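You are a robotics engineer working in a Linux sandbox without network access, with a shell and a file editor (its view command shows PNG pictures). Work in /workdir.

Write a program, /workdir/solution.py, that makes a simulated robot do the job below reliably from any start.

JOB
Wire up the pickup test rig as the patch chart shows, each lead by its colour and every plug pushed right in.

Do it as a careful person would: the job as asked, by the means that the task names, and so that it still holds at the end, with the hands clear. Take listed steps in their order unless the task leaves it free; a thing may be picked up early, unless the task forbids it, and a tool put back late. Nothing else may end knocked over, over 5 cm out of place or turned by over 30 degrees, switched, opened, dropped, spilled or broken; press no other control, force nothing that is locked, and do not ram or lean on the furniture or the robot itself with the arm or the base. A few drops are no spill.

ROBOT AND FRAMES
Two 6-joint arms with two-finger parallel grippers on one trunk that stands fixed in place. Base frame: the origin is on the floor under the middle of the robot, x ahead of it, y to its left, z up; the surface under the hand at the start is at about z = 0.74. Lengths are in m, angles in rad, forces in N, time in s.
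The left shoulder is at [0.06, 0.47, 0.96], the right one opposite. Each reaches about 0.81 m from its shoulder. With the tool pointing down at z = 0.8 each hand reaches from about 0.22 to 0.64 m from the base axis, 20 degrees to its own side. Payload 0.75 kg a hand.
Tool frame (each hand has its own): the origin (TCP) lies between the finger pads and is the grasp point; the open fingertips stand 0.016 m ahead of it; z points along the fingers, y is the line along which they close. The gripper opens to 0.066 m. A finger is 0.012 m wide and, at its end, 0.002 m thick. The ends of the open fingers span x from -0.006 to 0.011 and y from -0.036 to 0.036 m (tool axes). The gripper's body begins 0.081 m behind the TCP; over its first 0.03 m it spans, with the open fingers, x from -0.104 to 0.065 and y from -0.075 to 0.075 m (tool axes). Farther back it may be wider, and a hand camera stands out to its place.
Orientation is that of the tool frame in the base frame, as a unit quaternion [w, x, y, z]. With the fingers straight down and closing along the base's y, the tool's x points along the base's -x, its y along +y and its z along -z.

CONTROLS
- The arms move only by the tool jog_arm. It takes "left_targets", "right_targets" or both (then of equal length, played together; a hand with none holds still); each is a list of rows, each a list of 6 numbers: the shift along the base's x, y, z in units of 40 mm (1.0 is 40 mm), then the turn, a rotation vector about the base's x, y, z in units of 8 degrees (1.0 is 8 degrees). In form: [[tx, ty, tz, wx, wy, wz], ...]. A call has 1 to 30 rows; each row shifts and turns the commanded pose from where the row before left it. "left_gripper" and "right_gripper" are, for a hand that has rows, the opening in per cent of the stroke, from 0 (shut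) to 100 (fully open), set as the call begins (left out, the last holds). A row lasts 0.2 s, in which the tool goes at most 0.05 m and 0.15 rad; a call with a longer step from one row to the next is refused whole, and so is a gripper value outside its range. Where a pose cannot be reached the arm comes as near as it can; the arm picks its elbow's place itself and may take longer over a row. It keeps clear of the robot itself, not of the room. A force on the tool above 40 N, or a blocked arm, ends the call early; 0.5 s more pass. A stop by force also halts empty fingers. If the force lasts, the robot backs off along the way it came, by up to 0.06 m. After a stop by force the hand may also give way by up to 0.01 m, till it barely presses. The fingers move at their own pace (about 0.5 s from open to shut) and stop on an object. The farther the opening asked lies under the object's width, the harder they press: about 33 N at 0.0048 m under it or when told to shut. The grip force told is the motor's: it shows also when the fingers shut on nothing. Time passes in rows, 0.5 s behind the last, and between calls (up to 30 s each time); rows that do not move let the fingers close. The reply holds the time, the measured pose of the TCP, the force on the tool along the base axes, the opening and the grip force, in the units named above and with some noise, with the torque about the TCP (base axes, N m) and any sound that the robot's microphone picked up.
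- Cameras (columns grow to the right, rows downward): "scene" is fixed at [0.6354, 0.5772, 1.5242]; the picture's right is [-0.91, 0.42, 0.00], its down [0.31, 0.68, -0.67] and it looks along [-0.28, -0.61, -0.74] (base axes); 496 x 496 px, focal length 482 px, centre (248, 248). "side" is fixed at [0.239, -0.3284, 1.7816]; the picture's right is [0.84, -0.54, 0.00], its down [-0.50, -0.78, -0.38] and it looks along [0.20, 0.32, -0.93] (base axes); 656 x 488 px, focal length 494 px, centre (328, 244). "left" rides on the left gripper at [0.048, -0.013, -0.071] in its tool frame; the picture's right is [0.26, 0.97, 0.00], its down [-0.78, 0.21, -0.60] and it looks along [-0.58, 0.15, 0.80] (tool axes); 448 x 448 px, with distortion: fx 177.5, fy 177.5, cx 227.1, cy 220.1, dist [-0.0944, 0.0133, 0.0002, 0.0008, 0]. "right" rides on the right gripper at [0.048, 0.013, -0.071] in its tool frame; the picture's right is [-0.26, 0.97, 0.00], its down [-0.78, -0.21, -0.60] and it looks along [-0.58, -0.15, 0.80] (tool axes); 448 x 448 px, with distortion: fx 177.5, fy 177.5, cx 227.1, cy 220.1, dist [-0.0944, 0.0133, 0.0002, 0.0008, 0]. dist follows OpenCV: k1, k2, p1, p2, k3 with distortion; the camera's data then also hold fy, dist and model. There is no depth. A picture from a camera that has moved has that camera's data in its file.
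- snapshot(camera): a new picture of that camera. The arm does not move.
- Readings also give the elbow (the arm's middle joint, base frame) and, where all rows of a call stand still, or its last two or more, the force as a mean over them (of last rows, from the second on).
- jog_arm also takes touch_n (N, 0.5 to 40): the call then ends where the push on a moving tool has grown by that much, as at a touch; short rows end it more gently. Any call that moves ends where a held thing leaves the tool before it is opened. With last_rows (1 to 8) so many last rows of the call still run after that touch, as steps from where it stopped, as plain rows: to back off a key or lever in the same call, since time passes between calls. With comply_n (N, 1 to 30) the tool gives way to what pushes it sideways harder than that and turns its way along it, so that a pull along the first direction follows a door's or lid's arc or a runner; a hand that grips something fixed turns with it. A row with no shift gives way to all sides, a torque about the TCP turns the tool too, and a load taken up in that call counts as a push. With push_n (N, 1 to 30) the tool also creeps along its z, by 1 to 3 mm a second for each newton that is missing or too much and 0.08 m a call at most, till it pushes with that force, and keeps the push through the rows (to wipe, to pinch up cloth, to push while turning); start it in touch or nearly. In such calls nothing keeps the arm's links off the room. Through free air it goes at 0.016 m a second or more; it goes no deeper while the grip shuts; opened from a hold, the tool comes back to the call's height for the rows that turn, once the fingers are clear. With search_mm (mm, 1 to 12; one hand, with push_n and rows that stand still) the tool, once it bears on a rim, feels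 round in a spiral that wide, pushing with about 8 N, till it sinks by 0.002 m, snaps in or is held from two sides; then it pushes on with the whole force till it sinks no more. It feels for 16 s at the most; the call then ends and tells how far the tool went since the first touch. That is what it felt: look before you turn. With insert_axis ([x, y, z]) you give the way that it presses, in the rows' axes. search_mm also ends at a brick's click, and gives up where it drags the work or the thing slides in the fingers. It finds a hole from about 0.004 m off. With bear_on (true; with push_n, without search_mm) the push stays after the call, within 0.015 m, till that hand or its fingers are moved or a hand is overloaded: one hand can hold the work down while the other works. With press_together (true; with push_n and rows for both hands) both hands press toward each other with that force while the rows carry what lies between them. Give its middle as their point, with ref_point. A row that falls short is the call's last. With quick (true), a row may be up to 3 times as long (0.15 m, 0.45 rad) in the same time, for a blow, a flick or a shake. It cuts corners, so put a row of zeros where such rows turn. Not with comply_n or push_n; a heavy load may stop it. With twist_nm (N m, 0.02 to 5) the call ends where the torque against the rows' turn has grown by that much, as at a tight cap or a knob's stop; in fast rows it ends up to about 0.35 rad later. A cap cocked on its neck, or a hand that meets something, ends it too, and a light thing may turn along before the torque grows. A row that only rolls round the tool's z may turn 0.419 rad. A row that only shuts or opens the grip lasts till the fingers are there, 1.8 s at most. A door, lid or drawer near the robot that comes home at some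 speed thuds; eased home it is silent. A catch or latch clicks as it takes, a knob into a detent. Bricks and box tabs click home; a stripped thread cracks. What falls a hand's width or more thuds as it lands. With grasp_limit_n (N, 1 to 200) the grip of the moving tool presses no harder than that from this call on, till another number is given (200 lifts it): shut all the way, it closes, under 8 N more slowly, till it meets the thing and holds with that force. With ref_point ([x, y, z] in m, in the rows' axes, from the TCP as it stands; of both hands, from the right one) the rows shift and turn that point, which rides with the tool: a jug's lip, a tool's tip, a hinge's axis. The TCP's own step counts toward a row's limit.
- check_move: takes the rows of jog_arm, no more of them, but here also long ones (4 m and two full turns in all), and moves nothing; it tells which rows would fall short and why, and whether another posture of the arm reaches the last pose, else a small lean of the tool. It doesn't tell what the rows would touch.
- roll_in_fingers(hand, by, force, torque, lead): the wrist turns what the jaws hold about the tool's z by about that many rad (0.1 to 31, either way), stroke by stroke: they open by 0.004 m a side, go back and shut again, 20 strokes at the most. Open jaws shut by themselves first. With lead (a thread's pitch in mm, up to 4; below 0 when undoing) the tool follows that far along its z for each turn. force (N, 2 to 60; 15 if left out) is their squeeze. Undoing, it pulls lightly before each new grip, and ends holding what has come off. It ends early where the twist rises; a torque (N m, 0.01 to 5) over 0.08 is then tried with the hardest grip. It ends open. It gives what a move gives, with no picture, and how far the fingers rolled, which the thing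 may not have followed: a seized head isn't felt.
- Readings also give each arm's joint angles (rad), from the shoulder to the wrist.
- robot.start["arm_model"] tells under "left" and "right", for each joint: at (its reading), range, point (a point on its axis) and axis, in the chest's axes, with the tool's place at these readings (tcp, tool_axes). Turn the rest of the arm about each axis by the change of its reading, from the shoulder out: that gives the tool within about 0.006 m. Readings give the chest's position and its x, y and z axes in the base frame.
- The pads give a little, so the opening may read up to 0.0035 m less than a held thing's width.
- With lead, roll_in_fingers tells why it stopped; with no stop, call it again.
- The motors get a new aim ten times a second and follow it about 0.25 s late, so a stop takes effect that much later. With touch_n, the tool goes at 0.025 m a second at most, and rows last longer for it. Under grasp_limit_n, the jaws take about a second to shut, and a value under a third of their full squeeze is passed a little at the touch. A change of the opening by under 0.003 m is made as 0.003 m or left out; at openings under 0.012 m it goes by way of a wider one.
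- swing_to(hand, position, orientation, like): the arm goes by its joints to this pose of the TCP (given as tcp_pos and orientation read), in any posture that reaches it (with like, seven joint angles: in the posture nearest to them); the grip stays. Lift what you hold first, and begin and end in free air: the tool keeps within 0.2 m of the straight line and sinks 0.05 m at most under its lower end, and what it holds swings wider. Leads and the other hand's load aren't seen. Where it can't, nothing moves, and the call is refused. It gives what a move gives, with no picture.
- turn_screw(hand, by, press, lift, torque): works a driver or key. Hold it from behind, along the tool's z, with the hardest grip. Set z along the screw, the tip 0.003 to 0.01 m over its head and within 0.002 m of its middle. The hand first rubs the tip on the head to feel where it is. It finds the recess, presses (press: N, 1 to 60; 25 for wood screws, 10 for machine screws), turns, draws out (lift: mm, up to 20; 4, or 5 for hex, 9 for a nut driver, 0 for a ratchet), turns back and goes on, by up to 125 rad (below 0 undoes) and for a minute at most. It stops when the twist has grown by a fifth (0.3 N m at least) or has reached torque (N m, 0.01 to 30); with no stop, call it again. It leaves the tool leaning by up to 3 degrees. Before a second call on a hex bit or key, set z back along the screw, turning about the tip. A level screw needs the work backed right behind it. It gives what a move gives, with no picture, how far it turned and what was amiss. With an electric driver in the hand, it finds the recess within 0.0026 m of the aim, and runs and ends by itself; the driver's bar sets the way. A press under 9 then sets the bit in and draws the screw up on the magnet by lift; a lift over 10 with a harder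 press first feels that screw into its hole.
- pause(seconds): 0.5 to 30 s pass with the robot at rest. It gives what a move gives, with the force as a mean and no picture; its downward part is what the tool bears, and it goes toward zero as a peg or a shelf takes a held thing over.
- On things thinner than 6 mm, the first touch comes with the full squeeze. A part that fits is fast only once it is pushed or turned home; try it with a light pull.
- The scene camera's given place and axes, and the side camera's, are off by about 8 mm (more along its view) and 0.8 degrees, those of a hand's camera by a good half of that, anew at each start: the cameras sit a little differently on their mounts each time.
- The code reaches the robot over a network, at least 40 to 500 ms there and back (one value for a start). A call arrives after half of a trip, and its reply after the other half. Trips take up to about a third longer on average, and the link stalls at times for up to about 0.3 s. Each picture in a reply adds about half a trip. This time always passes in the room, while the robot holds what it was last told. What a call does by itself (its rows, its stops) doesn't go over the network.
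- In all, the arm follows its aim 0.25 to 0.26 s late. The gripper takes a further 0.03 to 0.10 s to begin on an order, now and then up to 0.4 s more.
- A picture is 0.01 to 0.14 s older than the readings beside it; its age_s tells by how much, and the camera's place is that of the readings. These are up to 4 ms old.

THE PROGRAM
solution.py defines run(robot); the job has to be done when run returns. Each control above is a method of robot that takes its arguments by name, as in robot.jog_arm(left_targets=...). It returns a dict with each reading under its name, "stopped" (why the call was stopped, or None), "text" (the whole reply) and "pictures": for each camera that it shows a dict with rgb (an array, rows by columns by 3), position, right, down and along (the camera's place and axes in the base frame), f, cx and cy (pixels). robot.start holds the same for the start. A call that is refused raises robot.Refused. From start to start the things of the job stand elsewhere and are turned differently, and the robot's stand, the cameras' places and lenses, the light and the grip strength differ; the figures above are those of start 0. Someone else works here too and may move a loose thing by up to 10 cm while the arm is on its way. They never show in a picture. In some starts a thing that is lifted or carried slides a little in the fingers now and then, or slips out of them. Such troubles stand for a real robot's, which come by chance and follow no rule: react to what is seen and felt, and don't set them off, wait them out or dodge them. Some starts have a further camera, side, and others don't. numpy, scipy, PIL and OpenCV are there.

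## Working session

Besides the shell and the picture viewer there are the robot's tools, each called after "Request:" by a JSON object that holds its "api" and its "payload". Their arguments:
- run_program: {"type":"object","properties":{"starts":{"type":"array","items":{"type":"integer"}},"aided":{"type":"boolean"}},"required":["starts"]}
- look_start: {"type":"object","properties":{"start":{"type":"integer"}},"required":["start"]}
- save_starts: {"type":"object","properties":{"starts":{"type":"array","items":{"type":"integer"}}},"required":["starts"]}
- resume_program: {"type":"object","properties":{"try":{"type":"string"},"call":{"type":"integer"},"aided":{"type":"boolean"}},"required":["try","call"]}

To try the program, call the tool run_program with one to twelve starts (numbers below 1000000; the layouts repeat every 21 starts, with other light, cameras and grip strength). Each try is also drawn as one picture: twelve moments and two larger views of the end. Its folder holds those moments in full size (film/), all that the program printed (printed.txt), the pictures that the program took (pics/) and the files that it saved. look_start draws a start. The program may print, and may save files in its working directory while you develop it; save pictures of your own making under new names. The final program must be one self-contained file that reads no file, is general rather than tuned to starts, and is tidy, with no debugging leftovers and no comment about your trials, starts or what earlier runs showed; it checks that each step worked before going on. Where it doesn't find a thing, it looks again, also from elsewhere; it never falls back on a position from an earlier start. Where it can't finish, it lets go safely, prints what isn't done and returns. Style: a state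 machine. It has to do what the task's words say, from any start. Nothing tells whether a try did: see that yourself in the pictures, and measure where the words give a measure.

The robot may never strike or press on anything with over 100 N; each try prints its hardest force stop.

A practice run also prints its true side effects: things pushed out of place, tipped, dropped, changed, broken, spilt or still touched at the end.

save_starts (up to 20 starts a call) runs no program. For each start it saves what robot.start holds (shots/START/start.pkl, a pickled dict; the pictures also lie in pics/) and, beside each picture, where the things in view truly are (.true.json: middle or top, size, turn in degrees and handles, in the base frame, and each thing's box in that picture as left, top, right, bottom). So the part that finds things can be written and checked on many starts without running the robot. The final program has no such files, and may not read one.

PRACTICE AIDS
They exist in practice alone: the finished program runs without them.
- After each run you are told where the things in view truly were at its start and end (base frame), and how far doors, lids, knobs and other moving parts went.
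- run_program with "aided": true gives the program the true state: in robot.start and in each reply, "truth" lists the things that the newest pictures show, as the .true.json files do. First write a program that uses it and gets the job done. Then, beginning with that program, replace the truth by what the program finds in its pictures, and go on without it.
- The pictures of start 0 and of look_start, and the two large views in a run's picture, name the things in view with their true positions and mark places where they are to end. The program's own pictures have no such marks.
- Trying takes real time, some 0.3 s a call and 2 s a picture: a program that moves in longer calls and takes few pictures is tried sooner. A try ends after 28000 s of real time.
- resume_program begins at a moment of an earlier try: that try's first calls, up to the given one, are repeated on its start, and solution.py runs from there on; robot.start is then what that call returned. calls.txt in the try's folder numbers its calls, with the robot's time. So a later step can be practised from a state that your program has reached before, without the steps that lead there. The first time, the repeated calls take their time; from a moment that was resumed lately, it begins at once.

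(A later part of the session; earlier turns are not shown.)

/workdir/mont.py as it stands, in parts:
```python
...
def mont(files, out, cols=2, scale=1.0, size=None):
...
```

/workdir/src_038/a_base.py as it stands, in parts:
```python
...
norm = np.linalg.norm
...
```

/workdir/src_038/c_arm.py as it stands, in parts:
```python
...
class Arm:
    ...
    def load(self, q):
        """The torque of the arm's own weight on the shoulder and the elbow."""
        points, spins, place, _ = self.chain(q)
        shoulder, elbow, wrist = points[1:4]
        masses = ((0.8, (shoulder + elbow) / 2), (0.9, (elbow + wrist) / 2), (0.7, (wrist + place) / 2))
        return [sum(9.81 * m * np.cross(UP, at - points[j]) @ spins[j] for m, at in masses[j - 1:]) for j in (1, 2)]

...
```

```bash
cd /workdir && cmp solution.py final_038.py && echo same; for d in runs/038_start*; do echo "== $d"; ls $d; cat $d/printed.txt | head; done
```

```text
same
== runs/038_start45
calls.txt
film
film.png
pics
printed.txt
solution.py
== runs/038_start46
calls.txt
film
film.png
pics
printed.txt
solution.py
== runs/038_start47
calls.txt
film
film.png
pics
printed.txt
solution.py
== runs/038_start48
calls.txt
film
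film.png
pics
printed.txt
solution.py
== runs/038_start49
calls.txt
film
film.png
pics
printed.txt
solution.py
== runs/038_start50
calls.txt
film
film.png
pics
printed.txt
solution.py
== runs/038_start51
calls.txt
film
film.png
pics
printed.txt
solution.py
== runs/038_start52
calls.txt
film
film.png
pics
printed.txt
solution.py
== runs/038_start53
calls.txt
film
film.png
pics
printed.txt
solution.py
== runs/038_start54
calls.txt
film
film.png
pics
printed.txt
solution.py
== runs/038_start55
calls.txt
film
film.png
pics
printed.txt
solution.py
== runs/038_start56
calls.txt
film
film.png
pics
printed.txt
solution.py
```

```bash
cd /workdir && wc -c runs/038_start*/printed.txt; ls runs/038_start45/film; ls runs/038_start45/pics | tail -8; ls runs/038_start45/pics | wc -l; tail -5 runs/038_start45/calls.txt | cut -c1-300; cat mont.py
```

```text
0 runs/038_start45/printed.txt
0 runs/038_start46/printed.txt
0 runs/038_start47/printed.txt
0 runs/038_start48/printed.txt
0 runs/038_start49/printed.txt
0 runs/038_start50/printed.txt
0 runs/038_start51/printed.txt
0 runs/038_start52/printed.txt
0 runs/038_start53/printed.txt
0 runs/038_start54/printed.txt
0 runs/038_start55/printed.txt
0 runs/038_start56/printed.txt
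0 total
00_0s.png
01_44s.png
02_100s.png
03_145s.png
04_230s.png
05_319s.png
06_503s.png
07_694s.png
08_860s.png
09_1008s.png
10_1245s.png
11_1421s.png
731_right.json
731_right.png
737_right.json
737_right.png
740_right.json
740_right.png
752_right.json
752_right.png
264
688 1413.7 s jog_arm
689 1415.2 s jog_arm
690 1417.0 s jog_arm
691 1417.0 s snapshot
692 1421.3 s jog_arm
import sys, cv2, numpy as np
def mont(files, out, cols=2, scale=1.0, size=None):
    import os; files=[f for f in files if not isinstance(f,str) or os.path.exists(f)]
    ims=[cv2.imread(f) if isinstance(f,str) else f for f in files]
    ims=[cv2.resize(i,None,fx=scale,fy=scale,interpolation=cv2.INTER_CUBIC if scale>1 else cv2.INTER_AREA) for i in ims]
    h=max(i.shape[0] for i in ims); w=max(i.shape[1] for i in ims)
    rows=(len(ims)+cols-1)//cols
    M=np.zeros((rows*h,cols*w,3),np.uint8)
    for k,i in enumerate(ims):
        M[(k//cols)*h:(k//cols)*h+i.shape[0],(k%cols)*w:(k%cols)*w+i.shape[1]]=i
        if isinstance(files[k],str):
            cv2.putText(M,'/'.join(files[k].split('/')[-3:]).replace('/pics','').replace('.png',''),((k%cols)*w+3,(k//cols)*h+12),0,0.42,(0,255,255),1)
    cv2.imwrite(out,M)
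if __name__=='__main__':
    mont(sys.argv[4:],sys.argv[1],int(sys.argv[2]),float(sys.argv[3]))
```

View /workdir/runs/038_start45/film.png

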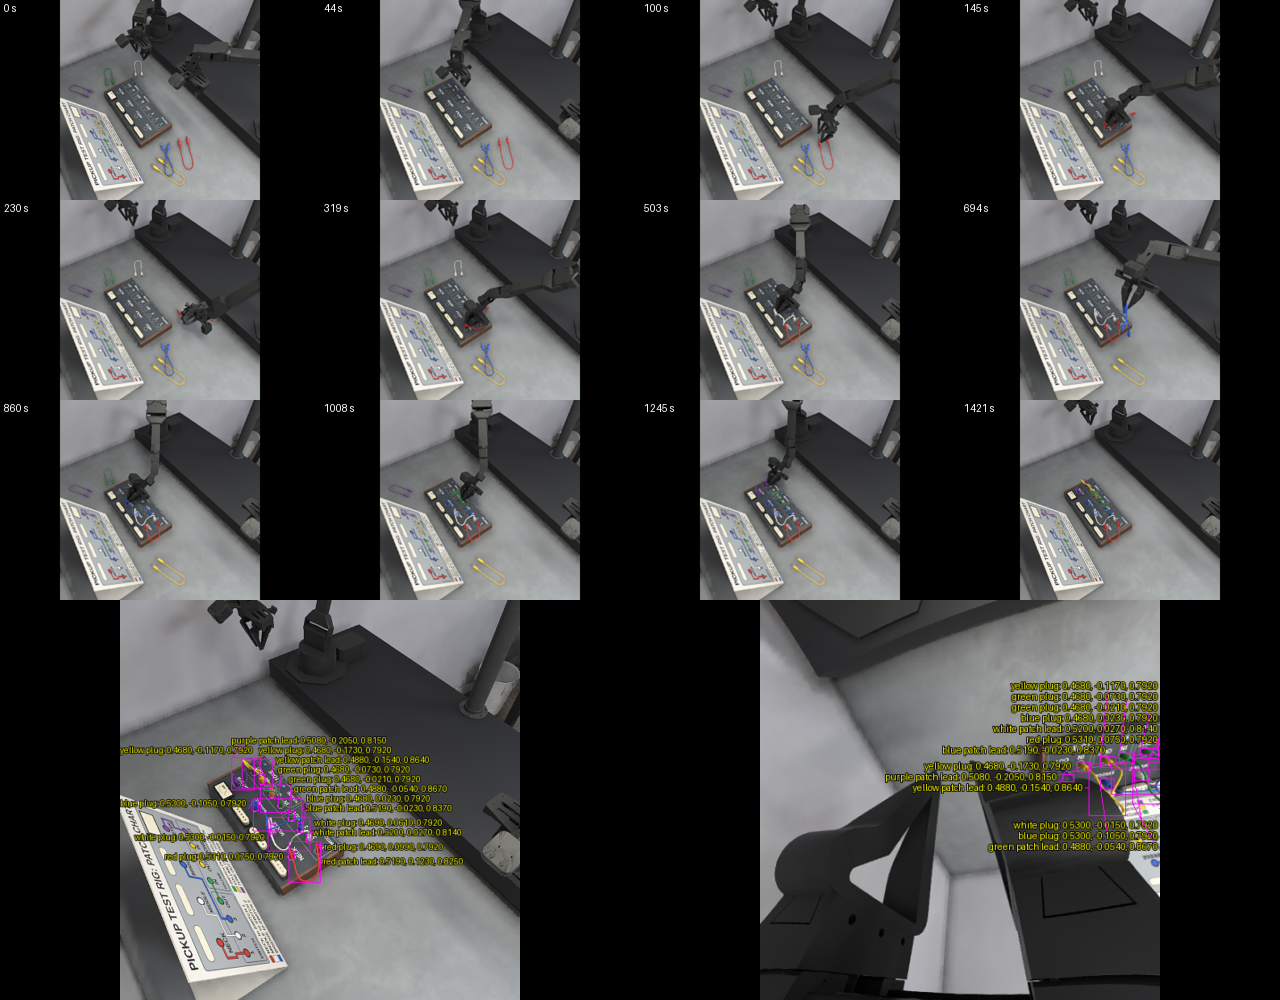

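```bash
cd /workdir && python3 - <<'E'
import glob,cv2,numpy as np,os
from mont import mont
ims=[]
for s in range(45,57):
    f=sorted(glob.glob(f'runs/038_start{s}/film/*.png'))[-1]
    im=cv2.imread(f)
    print(s,f,im.shape, [os.path.basename(p) for p in sorted(glob.glob(f'runs/038_start{s}/pics/*.png'))[-5:]])
E
sed -n 1,400p src/h_job.py | grep -n "def \|class " 
```

```text
45 runs/038_start45/film/11_1421s.png (400, 640, 3) ['729_right.png', '731_right.png', '737_right.png', '740_right.png', '752_right.png']
46 runs/038_start46/film/11_1586s.png (400, 640, 3) ['683_right.png', '686_right.png', '693_right.png', '696_right.png', '708_right.png']
47 runs/038_start47/film/11_1372s.png (400, 640, 3) ['679_right.png', '682_right.png', '687_right.png', '690_right.png', '706_right.png']
48 runs/038_start48/film/11_1270s.png (400, 640, 3) ['650_right.png', '653_right.png', '659_right.png', '662_right.png', '674_right.png']
49 runs/038_start49/film/11_1664s.png (400, 640, 3) ['686_right.png', '689_right.png', '695_right.png', '698_right.png', '710_right.png']
50 runs/038_start50/film/11_1203s.png (400, 640, 3) ['553_right.png', '555_right.png', '561_right.png', '564_right.png', '577_right.png']
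51 runs/038_start51/film/11_1508s.png (400, 640, 3) ['645_right.png', '648_right.png', '654_right.png', '657_right.png', '679_right.png']
52 runs/038_start52/film/11_1422s.png (400, 640, 3) ['609_right.png', '611_right.png', '618_right.png', '621_right.png', '646_right.png']
53 runs/038_start53/film/11_1393s.png (400, 640, 3) ['604_right.png', '607_right.png', '612_right.png', '615_right.png', '632_right.png']
54 runs/038_start54/film/11_1361s.png (400, 640, 3) ['596_right.png', '599_right.png', '618_right.png', '620_right.png', '630_right.png']
55 runs/038_start55/film/11_1403s.png (400, 640, 3) ['573_right.png', '575_right.png', '582_right.png', '585_right.png', '602_right.png']
56 runs/038_start56/film/11_1364s.png (400, 640, 3) ['597_right.png', '600_right.png', '606_right.png', '609_right.png', '621_right.png']
18:class Job:
21:    def __init__(self, robot):
36:    def run(self, state):
51:    def noise(self):
55:    def travel(self, goal, opening=None, step=0.035, allowed=None):
66:    def park(self):
72:    def use(self, arm):
78:    def look(self):
86:    def look_at(self, target, distances, arms=None, **wishes):
96:    def look_across(self, plug, sight, arm, distances):
98:        def slant_cost(slant):
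103:    def free_plugs(self, view, colour):
111:    def sequel_cost(self, socket):
119:    def partner_side(self, plug):
124:    def side_cost(self, plug, planner):
131:    def turn(self, task):
137:    def least_score(self):
141:    def find_socket(self, camera):
150:    def seen_in_hand(self, view):
158:    def landing_spot(self):
162:        def cost(spot):
169:    def hover(self):
177:    def check_home(self):
192:    def socket_of(self, plug):
197:    def set_plugged(self, socket, colour):
205:    def give_up_socket(self, hole):
211:    def letdowns_at(self, plug):
215:    def is_hopeless(self, plug):
218:    def check_grip(self):
222:    def lift(self):
231:    def sidestep(self):
243:    def close_on(self, goal):
254:    def withdraw(self):
264:    def stops_at(self, points, goal):
279:    def bring(self, goal, root=None, reach=CORD_REACH):
283:        def span(q):
291:    def fly(self, spot, goal):
301:    def start(self):
308:    def calibrate(self):
323:    def calibrate_at(self, place, yaw, tilt):
334:    def read_chart(self):
350:    def survey(self):
363:    def choose(self):
383:    def find(self):
```

```bash
cd /workdir && python3 - <<'E'
import glob,cv2,numpy as np,os
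from mont import mont
fs=[]
for s in range(45,57):
    fs.append(sorted(glob.glob(f'runs/038_start{s}/pics/*.png'))[-1])
mont(fs,'/tmp/m.png',4,0.9)
E
```

```text
(no output)
```

View /tmp/m.png

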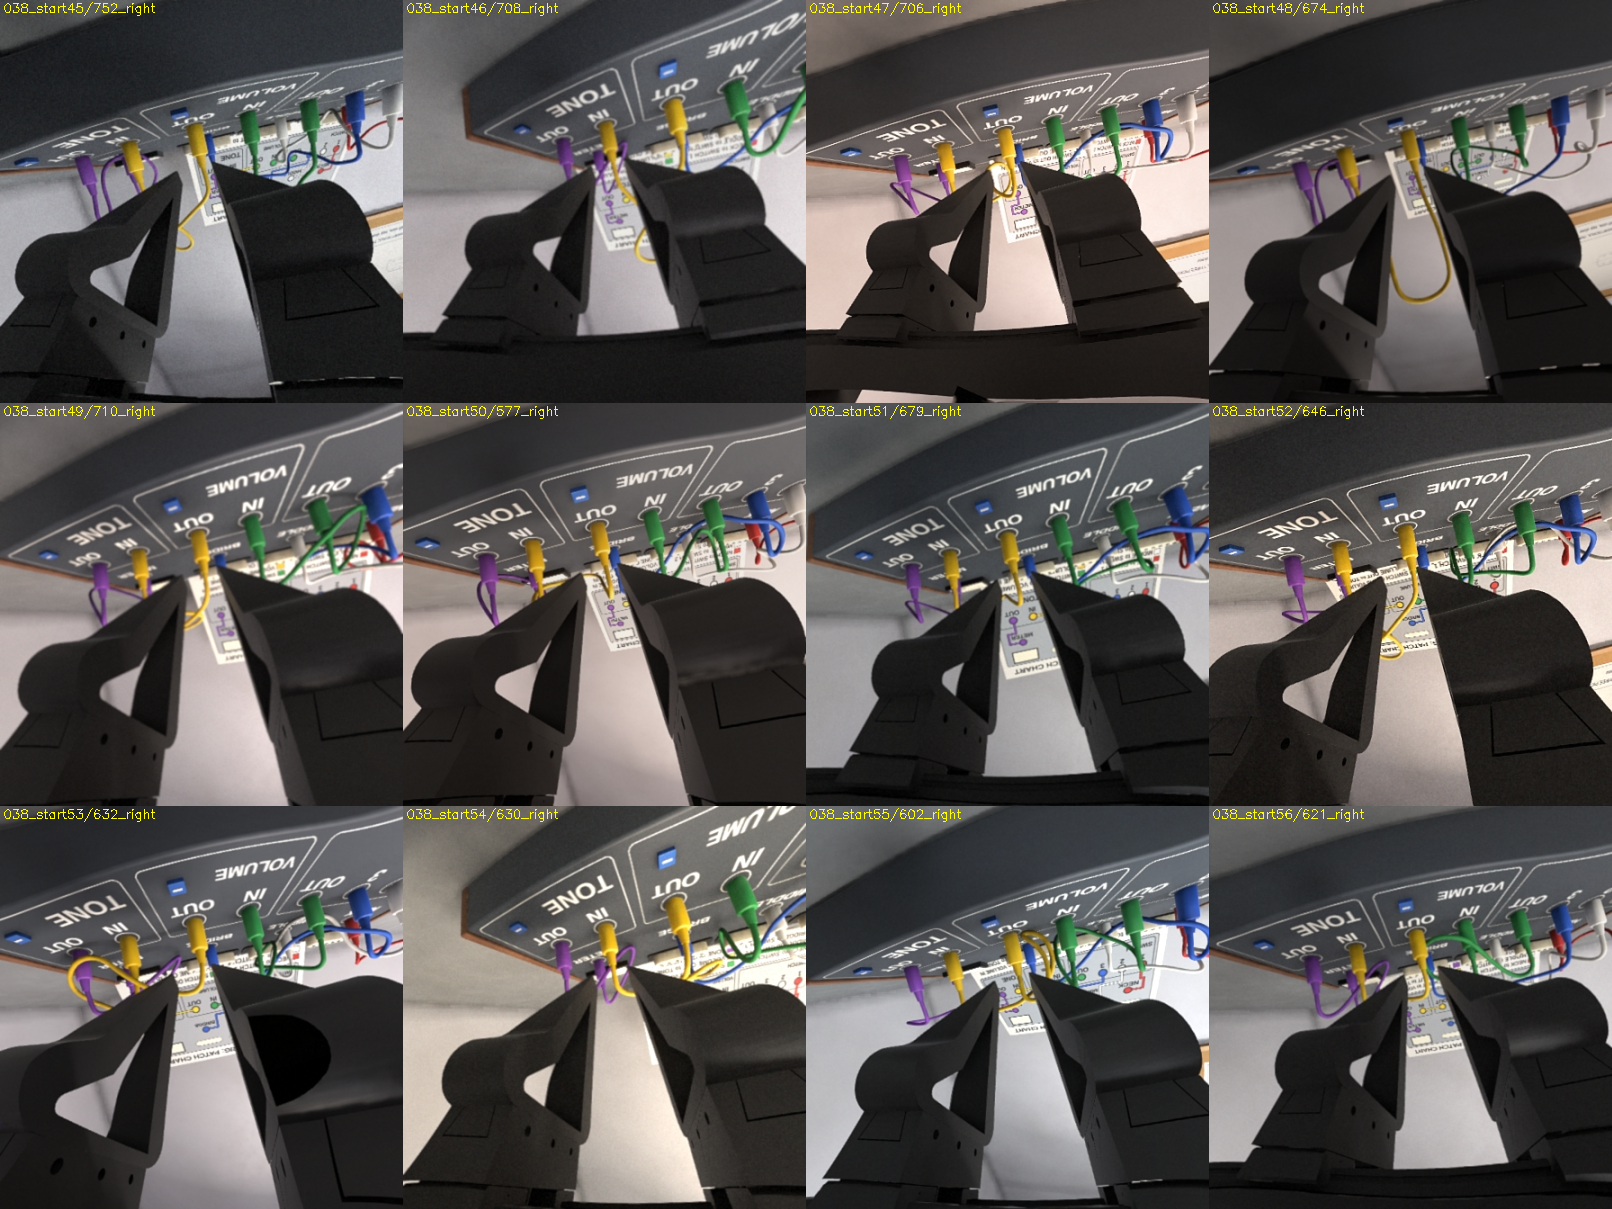

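```bash
cd /workdir && sed -n 165,300p src/h_job.py
```

```text
                    + 4 * abs(spot - y) + 15 * max(abs(spot) - 0.1, 0))

        return self.room.to_base((LANDING_X, min(y + np.linspace(-0.08, 0.08, 17), key=cost), -RIG_HEIGHT))

    def hover(self):
        """The joints that hold the plug upright over its socket."""
        axes = upright(self.held, self.yaw)
        q = self.arm.inverse(self.room.socket(self.socket) + HOVER * UP - axes @ self.held.at(PIN_TIP), axes)
        if q is None:
            raise Setback("the socket is out of reach")
        return q

    def check_home(self):
        """Looks at the plug in the socket; returns the socket's place and the gap under the plug's barrel.

        A plug is home once it has snapped and shows no gap. After several further pushes one of the two signs will do.
        """
        view = self.look()
        hole = self.find_socket(view.camera)
        gap = 0.004 if hole is None else view.gap(self.colour, hole)
        snapped = self.socket in self.snapped
        say('standing', hole is not None and round(gap * 1000, 1))
        if (snapped and gap < 2 * HOME_GAP) or (self.attempts[self.socket] > 3 and (snapped or gap < HOME_GAP)):
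            say('SEATED', self.socket, 'attempt', self.attempts[self.task])
            self.home.add(self.socket)
        return self.room.socket(self.socket) if hole is None else hole, gap

    def socket_of(self, plug):
        """The socket that a plug stands in, if any."""
        foot = plug.middle - 0.014 * UP
        return next((name for name in SOCKETS if plug.dip > 1 and norm(foot - self.room.socket(name)) < 0.01), None)

    def set_plugged(self, socket, colour):
        """Notes which lead is in a socket; None for none."""
        self.plugged[socket] = colour
        if colour is None:
            del self.plugged[socket]
            self.snapped.discard(socket)
        self.room.update(self.calibration.rig, self.plugged)

    def give_up_socket(self, hole):
        """Notes that the plug taken to stand in the socket does not, and is to be sought nearby."""
        self.set_plugged(self.socket, None)
        self.last_seen[self.colour] = hole
        raise Setback("the plug is not in its socket")

    def letdowns_at(self, plug):
        """How often what looks like a plug has been gone for in vain at this place."""
        return sum(norm(plug.middle - place) < 0.015 for place in self.letdowns)

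    def is_hopeless(self, plug):
        return self.letdowns_at(plug) >= (4 if plug.score > 0.8 else 2)

    def check_grip(self):
        if self.arm.reading("gripper_width") < self.held.least_width:
            raise Setback("the plug slipped out of the fingers")

    def lift(self):
        arm = self.arm
        place, axes = arm.pose
        for shift in (0.035 * UP, 0.03 * UP - 0.02 * axes[:, 2], 0.015 * UP):
            path = arm.line(arm.joints, place + shift, step=0.012)
            if path:
                arm.follow(path)
                return

    def sidestep(self):
        """Moves the hand level, out from under the loops of the plugged leads."""
        arm, room, width = self.arm, self.room, self.arm.reading("gripper_width")
        here = arm.joints
        if room.snag(arm, here) > 0.005 and not (self.held and self.planner.anchor):
            shifts = [length * heading(k * np.pi / 6) for length in (0.03, 0.06) for k in range(12)]
            paths = [arm.line(here, arm.pose[0] + shift) for shift in shifts]
            least = min(room.clearance(arm, here, width), 0.005)
            paths = [path for path in paths if path and all(room.clearance(arm, q, width) >= least for q in path)]
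            say('SIDESTEP', room.snag(arm, here), min([room.snag(arm, p[-1]) for p in paths], default=None))
            arm.follow(min(paths + [[here]], key=lambda path: room.snag(arm, path[-1]) + 0.001 * len(path)))

    def close_on(self, goal):
        """Brings the grasp's point to goal and shuts the fingers; returns their opening."""
        arm, grasp, plug = self.arm, self.grasp, self.plug
        axes = grasp.pose(plug)[1]
        arm.follow([], still=1, opening=grasp.opening)
        approach = Approach(arm, axes, grasp.point, -0.018 * axes[:, 2])
        approach.line_up(goal, 0.35, lambda miss: (abs(miss @ plug.axes) < (0.002, 0.002, 0.001)).all())
        approach.glide(goal, (0.23, 0.11, 0))
        say('close', 'passes', approach.passes, 'miss', np.round((goal - arm.locate(grasp.point)) @ plug.axes * 1000, 1))
        return arm.grip(0)

    def withdraw(self):
        """Draws the open fingers back from the plug that they have let go."""
        arm = self.arm
        place, axes = arm.pose
        for shift in (0.012 * UP - 0.045 * axes[:, 2], -0.035 * axes[:, 2], 0.03 * UP - 0.02 * axes[:, 2], 0.04 * UP):
            path = arm.line(arm.joints, place + shift, step=0.012)
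            if path:
                arm.follow(path, still=1)
                return

    def stops_at(self, points, goal):
        """Joints that bring the held plug to these points, one after the other, on its way to the joints of goal."""
        arm, stops = self.arm, [goal]
        here, axes = arm.joints, arm.forward(goal)[1]
        for point in points[::-1]:
            turns = [rot_z(k * np.pi / 12) @ each for k in range(24) for each in (axes, arm.pose[1])]
            for nearer in (0, 0.03, 0.06, 0.1):
                spot = point + nearer * unit(arm.shoulder - point)
                poses = [arm.inverse(spot - turned @ self.held.middle, turned) for turned in turns]
                poses = [q for q in poses if arm.slack(q) > 0.1 and self.room.clearance(arm, q, 0.012) > 0.012]
                if poses:
                    stops.insert(0, min(poses, key=lambda q: norm(q - stops[0]) ** 2 + 0.3 * norm(q - here) ** 2))
                    break
        return stops[:-1]

    def bring(self, goal, root=None, reach=CORD_REACH):
        """Carries the held plug to the joints of goal, never farther from root than its cord reaches."""
        arm = self.arm

        def span(q):
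            return norm(self.held.out_of_frame(*arm.forward(q)).at(PLUG_TAIL) - root)

        limit = None if root is None else max(reach, span(arm.joints) + 0.005, span(goal) + 0.005)
        self.travel(goal, step=0.025, allowed=limit and (lambda q: span(q) < limit))
        self.last_seen[self.colour] = arm.locate(self.held.middle)
        self.check_grip()

    def fly(self, spot, goal):
        """Lifts the held lead clear of everything, and lets its hanging plug down at spot."""
        arm, room = self.arm, self.room
        over = spot - HANG_AHEAD * unit(arm.forward(goal)[1][:, 2] * (1, 1, 0))
        heights = room.table + HANG_DROP + np.array([0.17, 0.15, -0.012])
        for q in self.stops_at([np.r_[point[:2], z] for point, z in zip((arm.pose[0], over, over), heights)], goal):
            self.bring(q)

    # ---- states
```

```bash
cd /workdir && sed -n 300,760p src/h_job.py
```

```text
    def start(self):
        """Brings both hands to where they are out of the way."""
        for arm in self.arms:
            self.arm = arm
            self.park()
        return self.calibrate

    def calibrate(self):
        """Finds the rig, and each arm's errors, from pictures of the panel."""
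        for arm in self.arms:
            self.use(arm)
            for x, y in ((0.43, 0.03), (0.4, 0.1), (0.43, -0.05), (0.48, 0.05)):
                if not self.calibration.count(arm):
                    self.calibrate_at(np.array([x, y - 0.13 * (arm.side > 0), 0.91]), 10, 10)
            for x, y, z, yaw, tilt in CALIBRATION_POSES:
                if 0 < self.calibration.count(arm) < 9:
                    self.calibrate_at(self.room.to_base((x, arm.side * y + 0.06 * (arm.side < 0), z)), yaw, tilt)
            if self.calibration.count(arm) < 4:
                raise Setback("did not see the rig")
        say('cal', self.calibration.rig, [(self.calibration.count(a), a.offsets, a.mount_error) for a in self.arms])
        return self.read_chart

    def calibrate_at(self, place, yaw, tilt):
        """Takes a picture for the calibration from place, or from as near to it as the hand reaches."""
        arm, axes = self.arm, leaning(self.arm.side * rad(yaw), rad(tilt))
        for nearer in (0, 0.03, 0.06, 0.09):
            q = arm.inverse(place + nearer * unit((arm.shoulder - place) * (1, 1, 0)), axes)
            if arm.slack(q) > 0.05:
                self.travel(q)
                if self.calibration.add(arm, arm.look()):
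                    self.room.update(self.calibration.rig, self.plugged)
                return

    def read_chart(self):
        """Reads which lead goes where from the patch chart."""
        room = self.room
        for arm, (x, y, z, yaw, tilt) in product(self.arms[::-1], CHART_POSES):
            q = arm.inverse(room.origin + (x, y, z), leaning(rad(yaw), rad(tilt)))
            if arm.slack(q) > 0.05 and room.clearance(arm, q, STROKE) > 0.015:
                self.use(arm)
                self.travel(q)
                chart = read_wiring(self.look(), room.table)
                say('chart', chart)
                if chart:
                    self.wiring, *pose = chart
                    room.add_chart(*pose)
                    return self.survey
        raise Setback("could not read the chart")

    def survey(self):
        """Looks round the rig for where each lead lies."""
        scores = Counter()
        for x, y in sorted(SURVEY_SPOTS[:4], key=lambda spot: spot[1]):
            view = self.look_at(self.room.to_base((x, y, -RIG_HEIGHT)), (0.24,))
            for colour in self.wiring if view else ():
                for plug in self.free_plugs(view, colour)[:1]:
                    score = plug.score - norm(plug.middle - view.camera.place)
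                    if score > scores[colour]:
                        scores[colour], self.last_seen[colour] = score, plug.middle
        say('survey', self.last_seen, {k: round(float(v), 2) for k, v in scores.items()})
        return self.choose

    def choose(self):
        """Works from the back left to the front right, so that no plug bars the way; a troublesome lead waits."""
        ranks = {colour: sum(np.dot(SOCKETS[name], (3, 1)) for name in names) for colour, names in self.wiring.items()}
        order = sorted(ranks, key=ranks.get, reverse=True)
        tasks = [(colour, *(name for name in self.wiring[colour] if name not in self.plugged)) for colour in order]
        stuck = [name for name in self.plugged if name not in self.home]
        tasks = [task for task in stuck + [task for task in tasks if task[1:]] if self.attempts[task] < MOST_ATTEMPTS]
        if not tasks:
            return self.finish
        self.task = min(tasks, key=self.turn)
        self.attempts[self.task] += 1
        self.mishaps = 0
        if self.task in stuck:
            self.socket, self.colour = self.task, self.plugged[self.task]
            return self.regrip
        self.colour, *free = self.task
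        anchor = next((name for name in self.wiring[self.colour] if name in self.plugged), None)
        self.planners = [Planner(self.room, self.arms, name, anchor, self.noise) for name in free]
        return self.find

    def find(self):
        """Seeks the lead's loose plugs: where it was last seen, then in ever wider rounds."""
        room, colour, anchor = self.room, self.colour, self.planners[0].anchor
        spots = [room.to_base((x, y, -RIG_HEIGHT)) for x, y in SURVEY_SPOTS]
        if anchor:
            spots = [room.socket(anchor) + room.axes @ (x, y, 0) for x, y in product((-0.12, 0.04), (0, -0.13, 0.13))]
        if colour in self.last_seen:
            spots = [self.last_seen[colour]] + sorted(spots, key=lambda spot: norm(spot - self.last_seen[colour]))
        for number, spot in enumerate(spots):
            wide = self.look_at(np.r_[spot[:2], room.level(spot) + 0.01], (0.17, 0.23) if number == 0 else (0.23,))
            guesses = [plug for plug in self.free_plugs(wide, colour) if not self.is_hopeless(plug)] if wide else []
            say('guesses', [show(self, g) for g in guesses])
            self.views, self.plugs = [wide], [plug for plug in guesses if plug.score > 0.88]
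            if self.plugs and not anchor and self.attempts[self.task] == 1:
                return self.plan
            for guess in guesses[:2]:
                sight = unit(wide.camera.place - guess.middle)
                close = self.look_across(guess, sight, wide.camera.arm, (0.14, 0.18, 0.22))
                if close:
                    self.views = [wide, close]
                    near = [plug for plug in self.free_plugs(close, colour) if norm(plug.middle - guess.middle) < 0.1]
                    plugs = [spatial_plug(self.views, colour, plug.middle, room.table) for plug in near[:3]]
                    plugs = [plug for plug in plugs if plug.score > self.least_score() and not self.is_hopeless(plug)]
                    for name in filter(None, map(self.socket_of, plugs)):
                        if name in self.wiring[colour] and name not in self.plugged:
                            self.set_plugged(name, colour)
                            return self.choose
                    loose = [plug for plug in plugs if self.socket_of(plug) not in self.plugged]
                    self.plugs = [plug.sharpened(self.views, colour) for plug in loose]
                    say('plugs', [show(self, p) for p in plugs], [show(self, p) for p in self.plugs])
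                    if self.plugs:
                        return self.plan
        self.letdowns = []
        raise Setback("did not find the plug")

    def plan(self):
        """Takes the best way of getting the plug into its socket, by way of a resting place if need be."""
        view, sequels = self.views[-1], {planner: self.sequel_cost(planner.socket) for planner in self.planners}

        def direct(skews):
            return [(cost + sequel + self.side_cost(plug, planner) + self.letdowns_at(plug), planner, *rest)
                    for planner, sequel in sequels.items() for plug in self.plugs
                    for cost, *rest in planner.direct_ways(plug, view, skews)]

        ways, best = direct([0]), min(sequels, key=lambda planner: planner.least_cost + sequels[planner])
        detour = best.least_cost + sequels[best] + 2.5 + 1.5 * len(self.rests[self.task])
        if all(way[0] > detour for way in ways):
            first = max(self.plugs, key=lambda plug: plug.score)
            if best.anchor:
                pieces = traced_pieces(self.views, self.colour, first, self.room)
            else:
                pieces = view.cord_pieces(self.colour, self.plugs)
            places = best.resting_places(first, self.rests[self.task])
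            ways += [(cost + detour + self.letdowns_at(handle), best, grasp, handle, rest)
                     for cost, grasp, handle, rest in best.indirect_ways(self.plugs + pieces, view, places)]
            if best.anchor or self.rests[self.task]:
                ways += direct(SKEWS)
        self.letdowns += [plug.middle for plug in self.plugs if not ways]
        if not ways:
            raise Setback("found no way to take the plug")
        chosen = min(ways, key=lambda way: way[0] + 0.15 * (way[2].arm is not self.arm))
        self.planner, self.grasp, self.plug, self.rest = chosen[1:]
        self.socket, self.side, self.flights = self.planner.socket, self.partner_side(self.plug), 0
        if not self.rest:
            self.grasp = self.planner.deepest(self.grasp, self.plug)
        say('sequels', [(p.socket, round(p.least_cost, 1), round(s, 1)) for p, s in sequels.items()], self.socket, 'point', np.round(self.grasp.point * 1000, 1), 'side', self.side, 'skew', self.grasp.skew)
        self.last_seen[self.colour] = self.plug.middle
        self.letdowns.append(self.plug.middle)
        say('plan', len(ways), round(chosen[0], 2), show(self, self.plug), self.grasp.arm.name, 'tilt', round(np.degrees(self.grasp.tilt)), 'z', self.grasp.pose(self.plug)[1][:, 2], 'rest', self.rest and show(self, self.rest))
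        return self.pinch if isinstance(self.plug, CordPiece) else self.measure

    def measure(self):
        """Fixes the plug's pose from the side and from just before the grasp."""
        grasp, plug, colour, arm = self.grasp, self.plug, self.colour, self.grasp.arm
        before = grasp.joints(self.room, plug)[1]
        sight = unit(arm.camera_pose(before)[0] - plug.middle)

        def suits(view):
            offset = view.camera.place - plug.middle
            across = abs(np.cross(unit(offset), sight) @ plug.direction)
            return view.camera.arm is arm and norm(offset) < 0.19 and across > 0.5

        views = [view for view in self.views if suits(view)]
        if not views:
            view = self.look_across(plug, sight, arm, (0.125, 0.15, 0.18))
            views = [view] if view else self.views
        self.use(arm)
        self.travel(before, opening=70)
        views = views + [self.look()]
        rough = plug.refined(views, colour, (0.004, 0.004, 0.003, 0.1, 0.1), 9)
        self.plug = rough.sharpened(views, colour).sharpened(views, colour)
        say('measure', show(self, rough), show(self, self.plug), 'shift', np.round((self.plug.middle - plug.middle) @ plug.axes * 1000, 1), 'base', [round(abs(np.cross(unit(v.camera.place - plug.middle), sight) @ plug.direction), 2) for v in views[:-1]])
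        loose = rough.score >= self.least_score() - 0.02 and self.socket_of(rough) not in self.plugged
        if not (loose and grasp.joints(self.room, self.plug, -0.003)):
            raise Setback("the plug is not where it was")
        return self.pick

    def pick(self):
        """Shuts the fingers on the plug, and checks how it lies in them."""
        arm, grasp, plug = self.arm, self.grasp, self.plug
        width = self.close_on(plug.at(GRIP_ALONG))
        say('width', width, arm.reading('grasp_force'))
        if not Plug.least_width < width < 0.028:
            raise Setback("the fingers missed the plug")
        held, self.grasp = plug.in_frame(*arm.pose), grasp.skewed(0)
        self.held = Plug(held.middle * (1, 0, 1), unit(held.direction * (1, 0, 1)), across=held.axes[:, 1])
        if not self.rest:
            self.held = self.seen_in_hand(self.look())
            slide = (self.held.middle - grasp.held.middle) @ self.held.direction
            if width > 0.0125 or self.held.score < 0.4 or abs(slide) > 0.005:
                raise Setback("the plug lies badly in the fingers")
        return self.take_up

    def pinch(self):
        """Takes a lead by its cord."""
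        self.use(self.grasp.arm)
        self.travel(self.grasp.joints(self.room, self.plug)[1], opening=PICK_OPENING)
        self.close_on(self.plug.at(GRIP_ALONG) - 0.002 * UP)
        say('width', self.arm.reading('gripper_width'))
        self.held = self.plug.in_frame(*self.arm.pose)
        return self.take_up

    def take_up(self):
        """Lifts what the fingers have shut on, and checks that it came along."""
        self.lift()
        self.sidestep()
        self.check_grip()
        self.letdowns = []
        return self.lay_down if self.rest else self.carry

    def lay_down(self):
        """Leaves the held lead at its resting place, to take it anew from there."""
        arm, room = self.arm, self.room
        place, axes = self.grasp.pose(self.rest)
        poses = self.grasp.joints(room, self.rest)
        if not poses:
            raise Setback("the resting place is out of reach")
        above = poses[1]
        if not self.planner.anchor:
            self.fly(self.rest.at(-0.1), above)
        self.bring(above, self.planner.cord_root, CORD_REACH - self.held.behind)
        arm.move(place, axes, 0.006)
        left, self.held = Plug(self.rest.at(self.held.behind), self.rest.direction), None
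        self.rests[self.task].append(left)
        self.last_seen[self.colour] = left.middle
        arm.grip(PICK_OPENING)
        self.withdraw()
        return self.choose

    def carry(self):
        """Picks the hand's heading for the socket, and brings the plug over it."""
        way = self.planner.insertion(self.arm, self.held) or self.planner.insertion(self.arm, self.held, -0.002)
        if way is None:
            raise Setback("found no way into the socket")
        self.yaw = way[1]
        say('way', round(way[0], 2), 'yaw', round(np.degrees(self.yaw - self.room.yaw)), np.round(self.hover(), 2))
        if self.planner.anchor:
            self.bring(self.hover(), self.planner.cord_root)
        else:
            self.landing = self.landing_spot()
            return self.drape
        return self.aim

    def drape(self):
        """Lets a lead's loose end down at its landing spot, and takes the held plug on to its socket."""
        say('landing', np.round(self.room.to_panel(self.landing) * 1000))
        self.flights += 1
        self.fly(self.landing, self.hover())
        self.bring(self.hover(), self.landing, CORD_REACH + 0.04)
        return self.aim

    def aim(self):
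        """Finds the socket in the hand's own picture, and sees whether the plug has slid."""
        arm = self.arm
        view = self.look()
        hole = self.find_socket(view.camera)
        if hole is None:
            say('LOST SOCKET')
            arm.move(arm.pose[0] + 0.06 * UP)
            self.look()
            self.bring(self.hover())
            view = self.look()
            hole = self.find_socket(view.camera)
        say('hole', hole is not None and np.round((hole - self.room.socket(self.socket)) * 1000, 1))
        hole = self.room.socket(self.socket) if hole is None else hole
        beside = view.cord_beside(self.colour, hole, self.yaw)
        say('cords', {c: round(float(view.cord_beside(c, hole, self.yaw)) * 1000) for c in self.wiring if abs(view.cord_beside(c, hole, self.yaw)) < 0.03})
        if abs(beside) < 0.0075 and not self.planner.anchor and self.flights < 3:
            say('REFLY')
            away = np.sign(beside if abs(beside) > 0.002 else -self.room.to_panel(self.landing)[1])
            self.landing = self.landing + 0.05 * away * self.room.axes[:, 1]
            return self.drape
        seen = self.seen_in_hand(view)
        slide = norm(seen.middle - self.held.middle)
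        if slide > 0.0015:
            self.held = seen
        if slide > 0.0055:
            raise Setback("the plug has slid in the fingers")
        shot(self.link, 'scene', '_hover')
        self.insertion = Insertion(arm, self.held, self.yaw, hole)
        return self.feel

    def feel(self):
        """Feels for the socket with the pin."""
        while not self.insertion.peck():
            self.check_grip()
        return self.push

    def push(self):
        """Pushes the plug home."""
        self.insertion.push()
        if not self.insertion.inside:
            raise Setback("the plug did not go in")
        return self.release

    def release(self):
        """Lets go of a plug that stands in its socket."""
        if self.insertion.snapped:
            self.snapped.add(self.socket)
        say('SNAP' if self.insertion.snapped else 'STUCK', self.socket, 'attempt', self.attempts[self.task])
        if self.socket not in self.plugged and self.landing is not None:
            self.last_seen[self.colour] = self.landing + 0.04 * self.room.axes[:, 0]
        self.held = self.insertion = None
        self.set_plugged(self.socket, self.colour)
        self.arm.grip(RELEASE_OPENING)
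        self.withdraw()
        return self.inspect

    def inspect(self):
        """Checks whether the plug just let go is right in."""
        hole, gap = self.check_home()
        shot(self.link, 'scene')
        if gap < HOME_GAP / 2 and self.socket not in self.snapped | self.home:
            self.give_up_socket(hole)
        return self.choose

    def regrip(self):
        """Takes a fresh, deep grip on a plug that has stuck in its socket."""
        planner = Planner(self.room, self.arms, self.socket, None, self.noise)
        grasps = [Grasp(grasp.arm, grasp.tilt, deeper=0.004) for grasp, _ in planner.direct_grasps]
        ways = [(planner.insertion(grasp.arm, grasp.held), grasp) for grasp in grasps]
        ways = [(way[0] + 3 * abs(grasp.tilt - DIRECT_TILTS[0]) + 0.3 * (grasp.arm is not self.arm), way[1], grasp)
                for way, grasp in ways if way]
        if not ways:
            raise Setback("found no way to the stuck plug")
        _, yaw, grasp = min(ways, key=lambda way: way[0])
        arm, axes = grasp.arm, upright(grasp.held, yaw)
        self.use(arm)
        before = self.room.socket(self.socket) + 0.022 * UP - axes @ grasp.point - 0.036 * axes[:, 2]
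        self.travel(arm.inverse(before, axes), opening=PICK_OPENING)
        hole, gap = self.check_home()
        if self.socket in self.home:
            self.withdraw()
            return self.choose
        plug = Plug(hole + (PIN_TIP - PIN_LENGTH + min(gap + 0.0005, 0.007)) * UP, -UP)
        goal = plug.at(GRIP_ALONG)
        approach = Approach(arm, axes, grasp.point + arm.pin_error, -0.018 * axes[:, 2])
        approach.line_up(goal, 0.35, lambda miss: (abs(miss @ rot_z(yaw)) < (0.002, 0.001, 0.0015)).all())
        approach.glide(goal, (0.23, 0.11, 0))
        width = arm.grip(0)
        say('REGRIP', arm.name, round(np.degrees(yaw - self.room.yaw)), width)
        if width < Plug.least_width:
            self.give_up_socket(hole)
        standing = Plug(np.r_[arm.locate(grasp.point)[:2], plug.middle[2]], -UP, across=axes[:, 1])
        self.insertion = Insertion(arm, standing.in_frame(*arm.pose), yaw, hole)
        return self.push

    def recover(self):
        """Frees the hand after a setback. A plug that is in its socket stays there; any other is laid down."""
        arm, insertion = self.arm, self.insertion
        if insertion and (insertion.inside or self.socket in self.plugged):
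            return self.release
        self.insertion = None
        if isinstance(self.setback, HardStop) and not insertion and self.mishaps < 5:
            arm.retrace()
            self.sidestep()
        if self.held and self.held.least_width / 2 < arm.reading("gripper_width") < 0.028 and self.mishaps < 4:
            self.lift()
            places = self.planner.resting_places(self.plug, self.rests[self.task]) + [self.plug]
            rest = self.planner.rest_for(self.grasp, places, self.held.behind)
            if rest:
                self.rest = rest[1]
                return self.lay_down
        self.held = None
        arm.grip(PICK_OPENING)
        self.withdraw()
        if self.setbacks >= MOST_SETBACKS:
            return self.finish
        return self.choose if self.wiring else self.calibrate

    def finish(self):
        """Takes the hands clear of the rig."""
        self.park()
        return None
```

```bash
cd /workdir && python3 - <<'E'
import glob,cv2,numpy as np,os,json
from mont import mont
out=[]
for s in range(45,57):
    fs=sorted(glob.glob(f'runs/038_start{s}/pics/*.png'))
    rows=[]
    for f in fs[-45:]:
        j=json.load(open(f[:-4]+'.json'))
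        im=cv2.imread(f)
        if im.shape[0]!=448: continue
        hsv=cv2.cvtColor(im,cv2.COLOR_BGR2HSV)
        m=(hsv[...,0]>128)&(hsv[...,0]<152)&(hsv[...,1]>90)&(hsv[...,2]>50)
        c=m[110:200,190:265].sum()
        rows.append((os.path.basename(f)[:3],int(c),np.round(j['position'],2).tolist(),round(j['along'][2],2)))
    print(s,[(r[0],r[1]) for r in rows if r[1]>60 and r[2][2]<0.85])
E
```

```text
45 [('604', 433), ('611', 812), ('651', 436), ('654', 1096), ('667', 992)]
46 [('555', 1552), ('564', 550), ('570', 303), ('613', 534)]
47 [('521', 968), ('529', 387), ('561', 475)]
48 [('534', 851), ('545', 401), ('569', 581), ('578', 422), ('634', 504), ('646', 427)]
49 [('512', 1678), ('559', 585)]
50 [('449', 1671), ('529', 345), ('535', 382), ('546', 317)]
51 [('509', 960), ('517', 312), ('565', 389)]
52 [('395', 114), ('487', 1023), ('497', 358), ('527', 368), ('542', 858)]
53 [('391', 1126), ('398', 461), ('436', 649), ('442', 529), ('447', 501), ('464', 635), ('499', 947), ('505', 243)]
54 [('425', 1375), ('446', 1007), ('453', 563), ('485', 726), ('510', 979), ('539', 205), ('544', 195), ('566', 71), ('599', 753), ('618', 449)]
55 [('409', 1504), ('443', 283), ('454', 633), ('466', 577), ('518', 401), ('531', 272)]
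56 [('447', 1610), ('468', 592), ('470', 1019), ('478', 496), ('510', 597)]
```

```bash
cd /workdir && grep -n "SOCKETS" -A4 src/a_base.py | head -20; python3 - <<'E'
import glob,cv2,numpy as np,os,json
for s in range(45,57):
    fs=sorted(glob.glob(f'runs/038_start{s}/pics/*.png'))
    rows=[];prev=None
    for f in fs:
        j=json.load(open(f[:-4]+'.json'))
        n=int(os.path.basename(f).split('_')[0]); p=np.array(j['position'])
        if prev and n-prev[0]>=8 and np.linalg.norm(p-prev[1])<0.075 and p[2]<0.87:
            rows.append((n,os.path.basename(f)[4],np.round(p[:2],2).tolist()))
        prev=(n,p)
    print(s,len(rows),rows[-7:])
E
```

```text
45 19 [(558, 'r', [0.33, -0.1]), (570, 'r', [0.34, -0.09]), (626, 'r', [0.39, -0.18]), (640, 'r', [0.4, -0.19]), (667, 'r', [0.32, -0.24]), (717, 'r', [0.36, -0.1]), (752, 'r', [0.33, -0.14])]
46 21 [(445, 'r', [0.35, -0.05]), (551, 'r', [0.34, -0.07]), (587, 'r', [0.38, -0.19]), (599, 'r', [0.4, -0.19]), (628, 'r', [0.33, -0.2]), (679, 'r', [0.34, -0.11]), (708, 'r', [0.34, -0.13])]
47 20 [(472, 'r', [0.34, -0.08]), (505, 'r', [0.33, -0.13]), (517, 'r', [0.34, -0.11]), (549, 'r', [0.4, -0.22]), (580, 'r', [0.33, -0.24]), (645, 'r', [0.34, -0.17]), (706, 'r', [0.33, -0.16])]
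48 17 [(481, 'r', [0.31, -0.03]), (511, 'r', [0.3, -0.06]), (545, 'r', [0.32, -0.23]), (564, 'r', [0.36, -0.19]), (594, 'r', [0.3, -0.2]), (646, 'r', [0.29, -0.16]), (674, 'r', [0.29, -0.12])]
49 17 [(455, 'r', [0.33, -0.09]), (496, 'r', [0.33, -0.13]), (508, 'r', [0.33, -0.12]), (546, 'r', [0.4, -0.22]), (598, 'r', [0.34, -0.24]), (682, 'r', [0.34, -0.17]), (710, 'r', [0.33, -0.16])]
50 18 [(371, 'r', [0.33, -0.02]), (387, 'r', [0.34, -0.02]), (441, 'r', [0.33, -0.07]), (478, 'r', [0.37, -0.16]), (509, 'r', [0.31, -0.17]), (546, 'l', [0.34, -0.06]), (577, 'r', [0.32, -0.08])]
51 19 [(473, 'r', [0.37, -0.03]), (505, 'r', [0.36, -0.08]), (539, 'r', [0.44, -0.16]), (553, 'r', [0.44, -0.16]), (582, 'r', [0.38, -0.18]), (641, 'r', [0.38, -0.12]), (679, 'r', [0.37, -0.11])]
52 19 [(435, 'r', [0.36, -0.03]), (483, 'r', [0.36, -0.06]), (497, 'r', [0.61, -0.32]), (514, 'r', [0.42, -0.16]), (542, 'r', [0.35, -0.19]), (603, 'r', [0.36, -0.11]), (646, 'r', [0.35, -0.11])]
53 21 [(464, 'r', [0.42, -0.16]), (481, 'r', [0.43, -0.17]), (493, 'r', [0.44, -0.15]), (534, 'r', [0.36, -0.18]), (548, 'r', [0.37, -0.17]), (600, 'r', [0.39, -0.09]), (632, 'r', [0.37, -0.09])]
54 19 [(472, 'r', [0.37, -0.18]), (508, 'r', [0.3, -0.22]), (520, 'r', [0.31, -0.22]), (566, 'l', [0.3, -0.09]), (582, 'r', [0.3, -0.13]), (618, 'r', [0.3, -0.18]), (630, 'r', [0.31, -0.15])]
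55 14 [(339, 'r', [0.42, -0.08]), (373, 'r', [0.37, -0.03]), (405, 'r', [0.36, -0.08]), (454, 'r', [0.41, -0.16]), (481, 'r', [0.35, -0.19]), (531, 'r', [0.35, -0.14]), (602, 'r', [0.35, -0.09])]
56 16 [(356, 'r', [0.39, -0.16]), (413, 'r', [0.33, -0.12]), (442, 'r', [0.33, -0.09]), (499, 'r', [0.38, -0.24]), (532, 'r', [0.32, -0.27]), (593, 'r', [0.35, -0.17]), (621, 'r', [0.31, -0.19])]
```

```bash
cd /workdir && python3 - <<'E'
import glob,cv2,numpy as np,os,json
from mont import mont
sel={45:(640,667),46:(599,628),47:(549,580),48:(564,594),49:(546,598),50:(478,509),51:(553,582),52:(514,542),53:(493,548),54:(472,520),55:(454,481),56:(499,532)}
ims=[]
for s,ns in sel.items():
    for n in ns:
        f=glob.glob(f'runs/038_start{s}/pics/{n:03d}_*.png')[0]
        im=cv2.imread(f)[70:230,140:320]
        im=cv2.resize(im,None,fx=1.5,fy=1.5,interpolation=cv2.INTER_CUBIC)
        cv2.putText(im,f'{s}/{n}',(3,14),0,0.5,(0,255,255),1)
        ims.append(im)
mont(ims,'/tmp/m.png',6,1)
E
```

```text
(no output)
```

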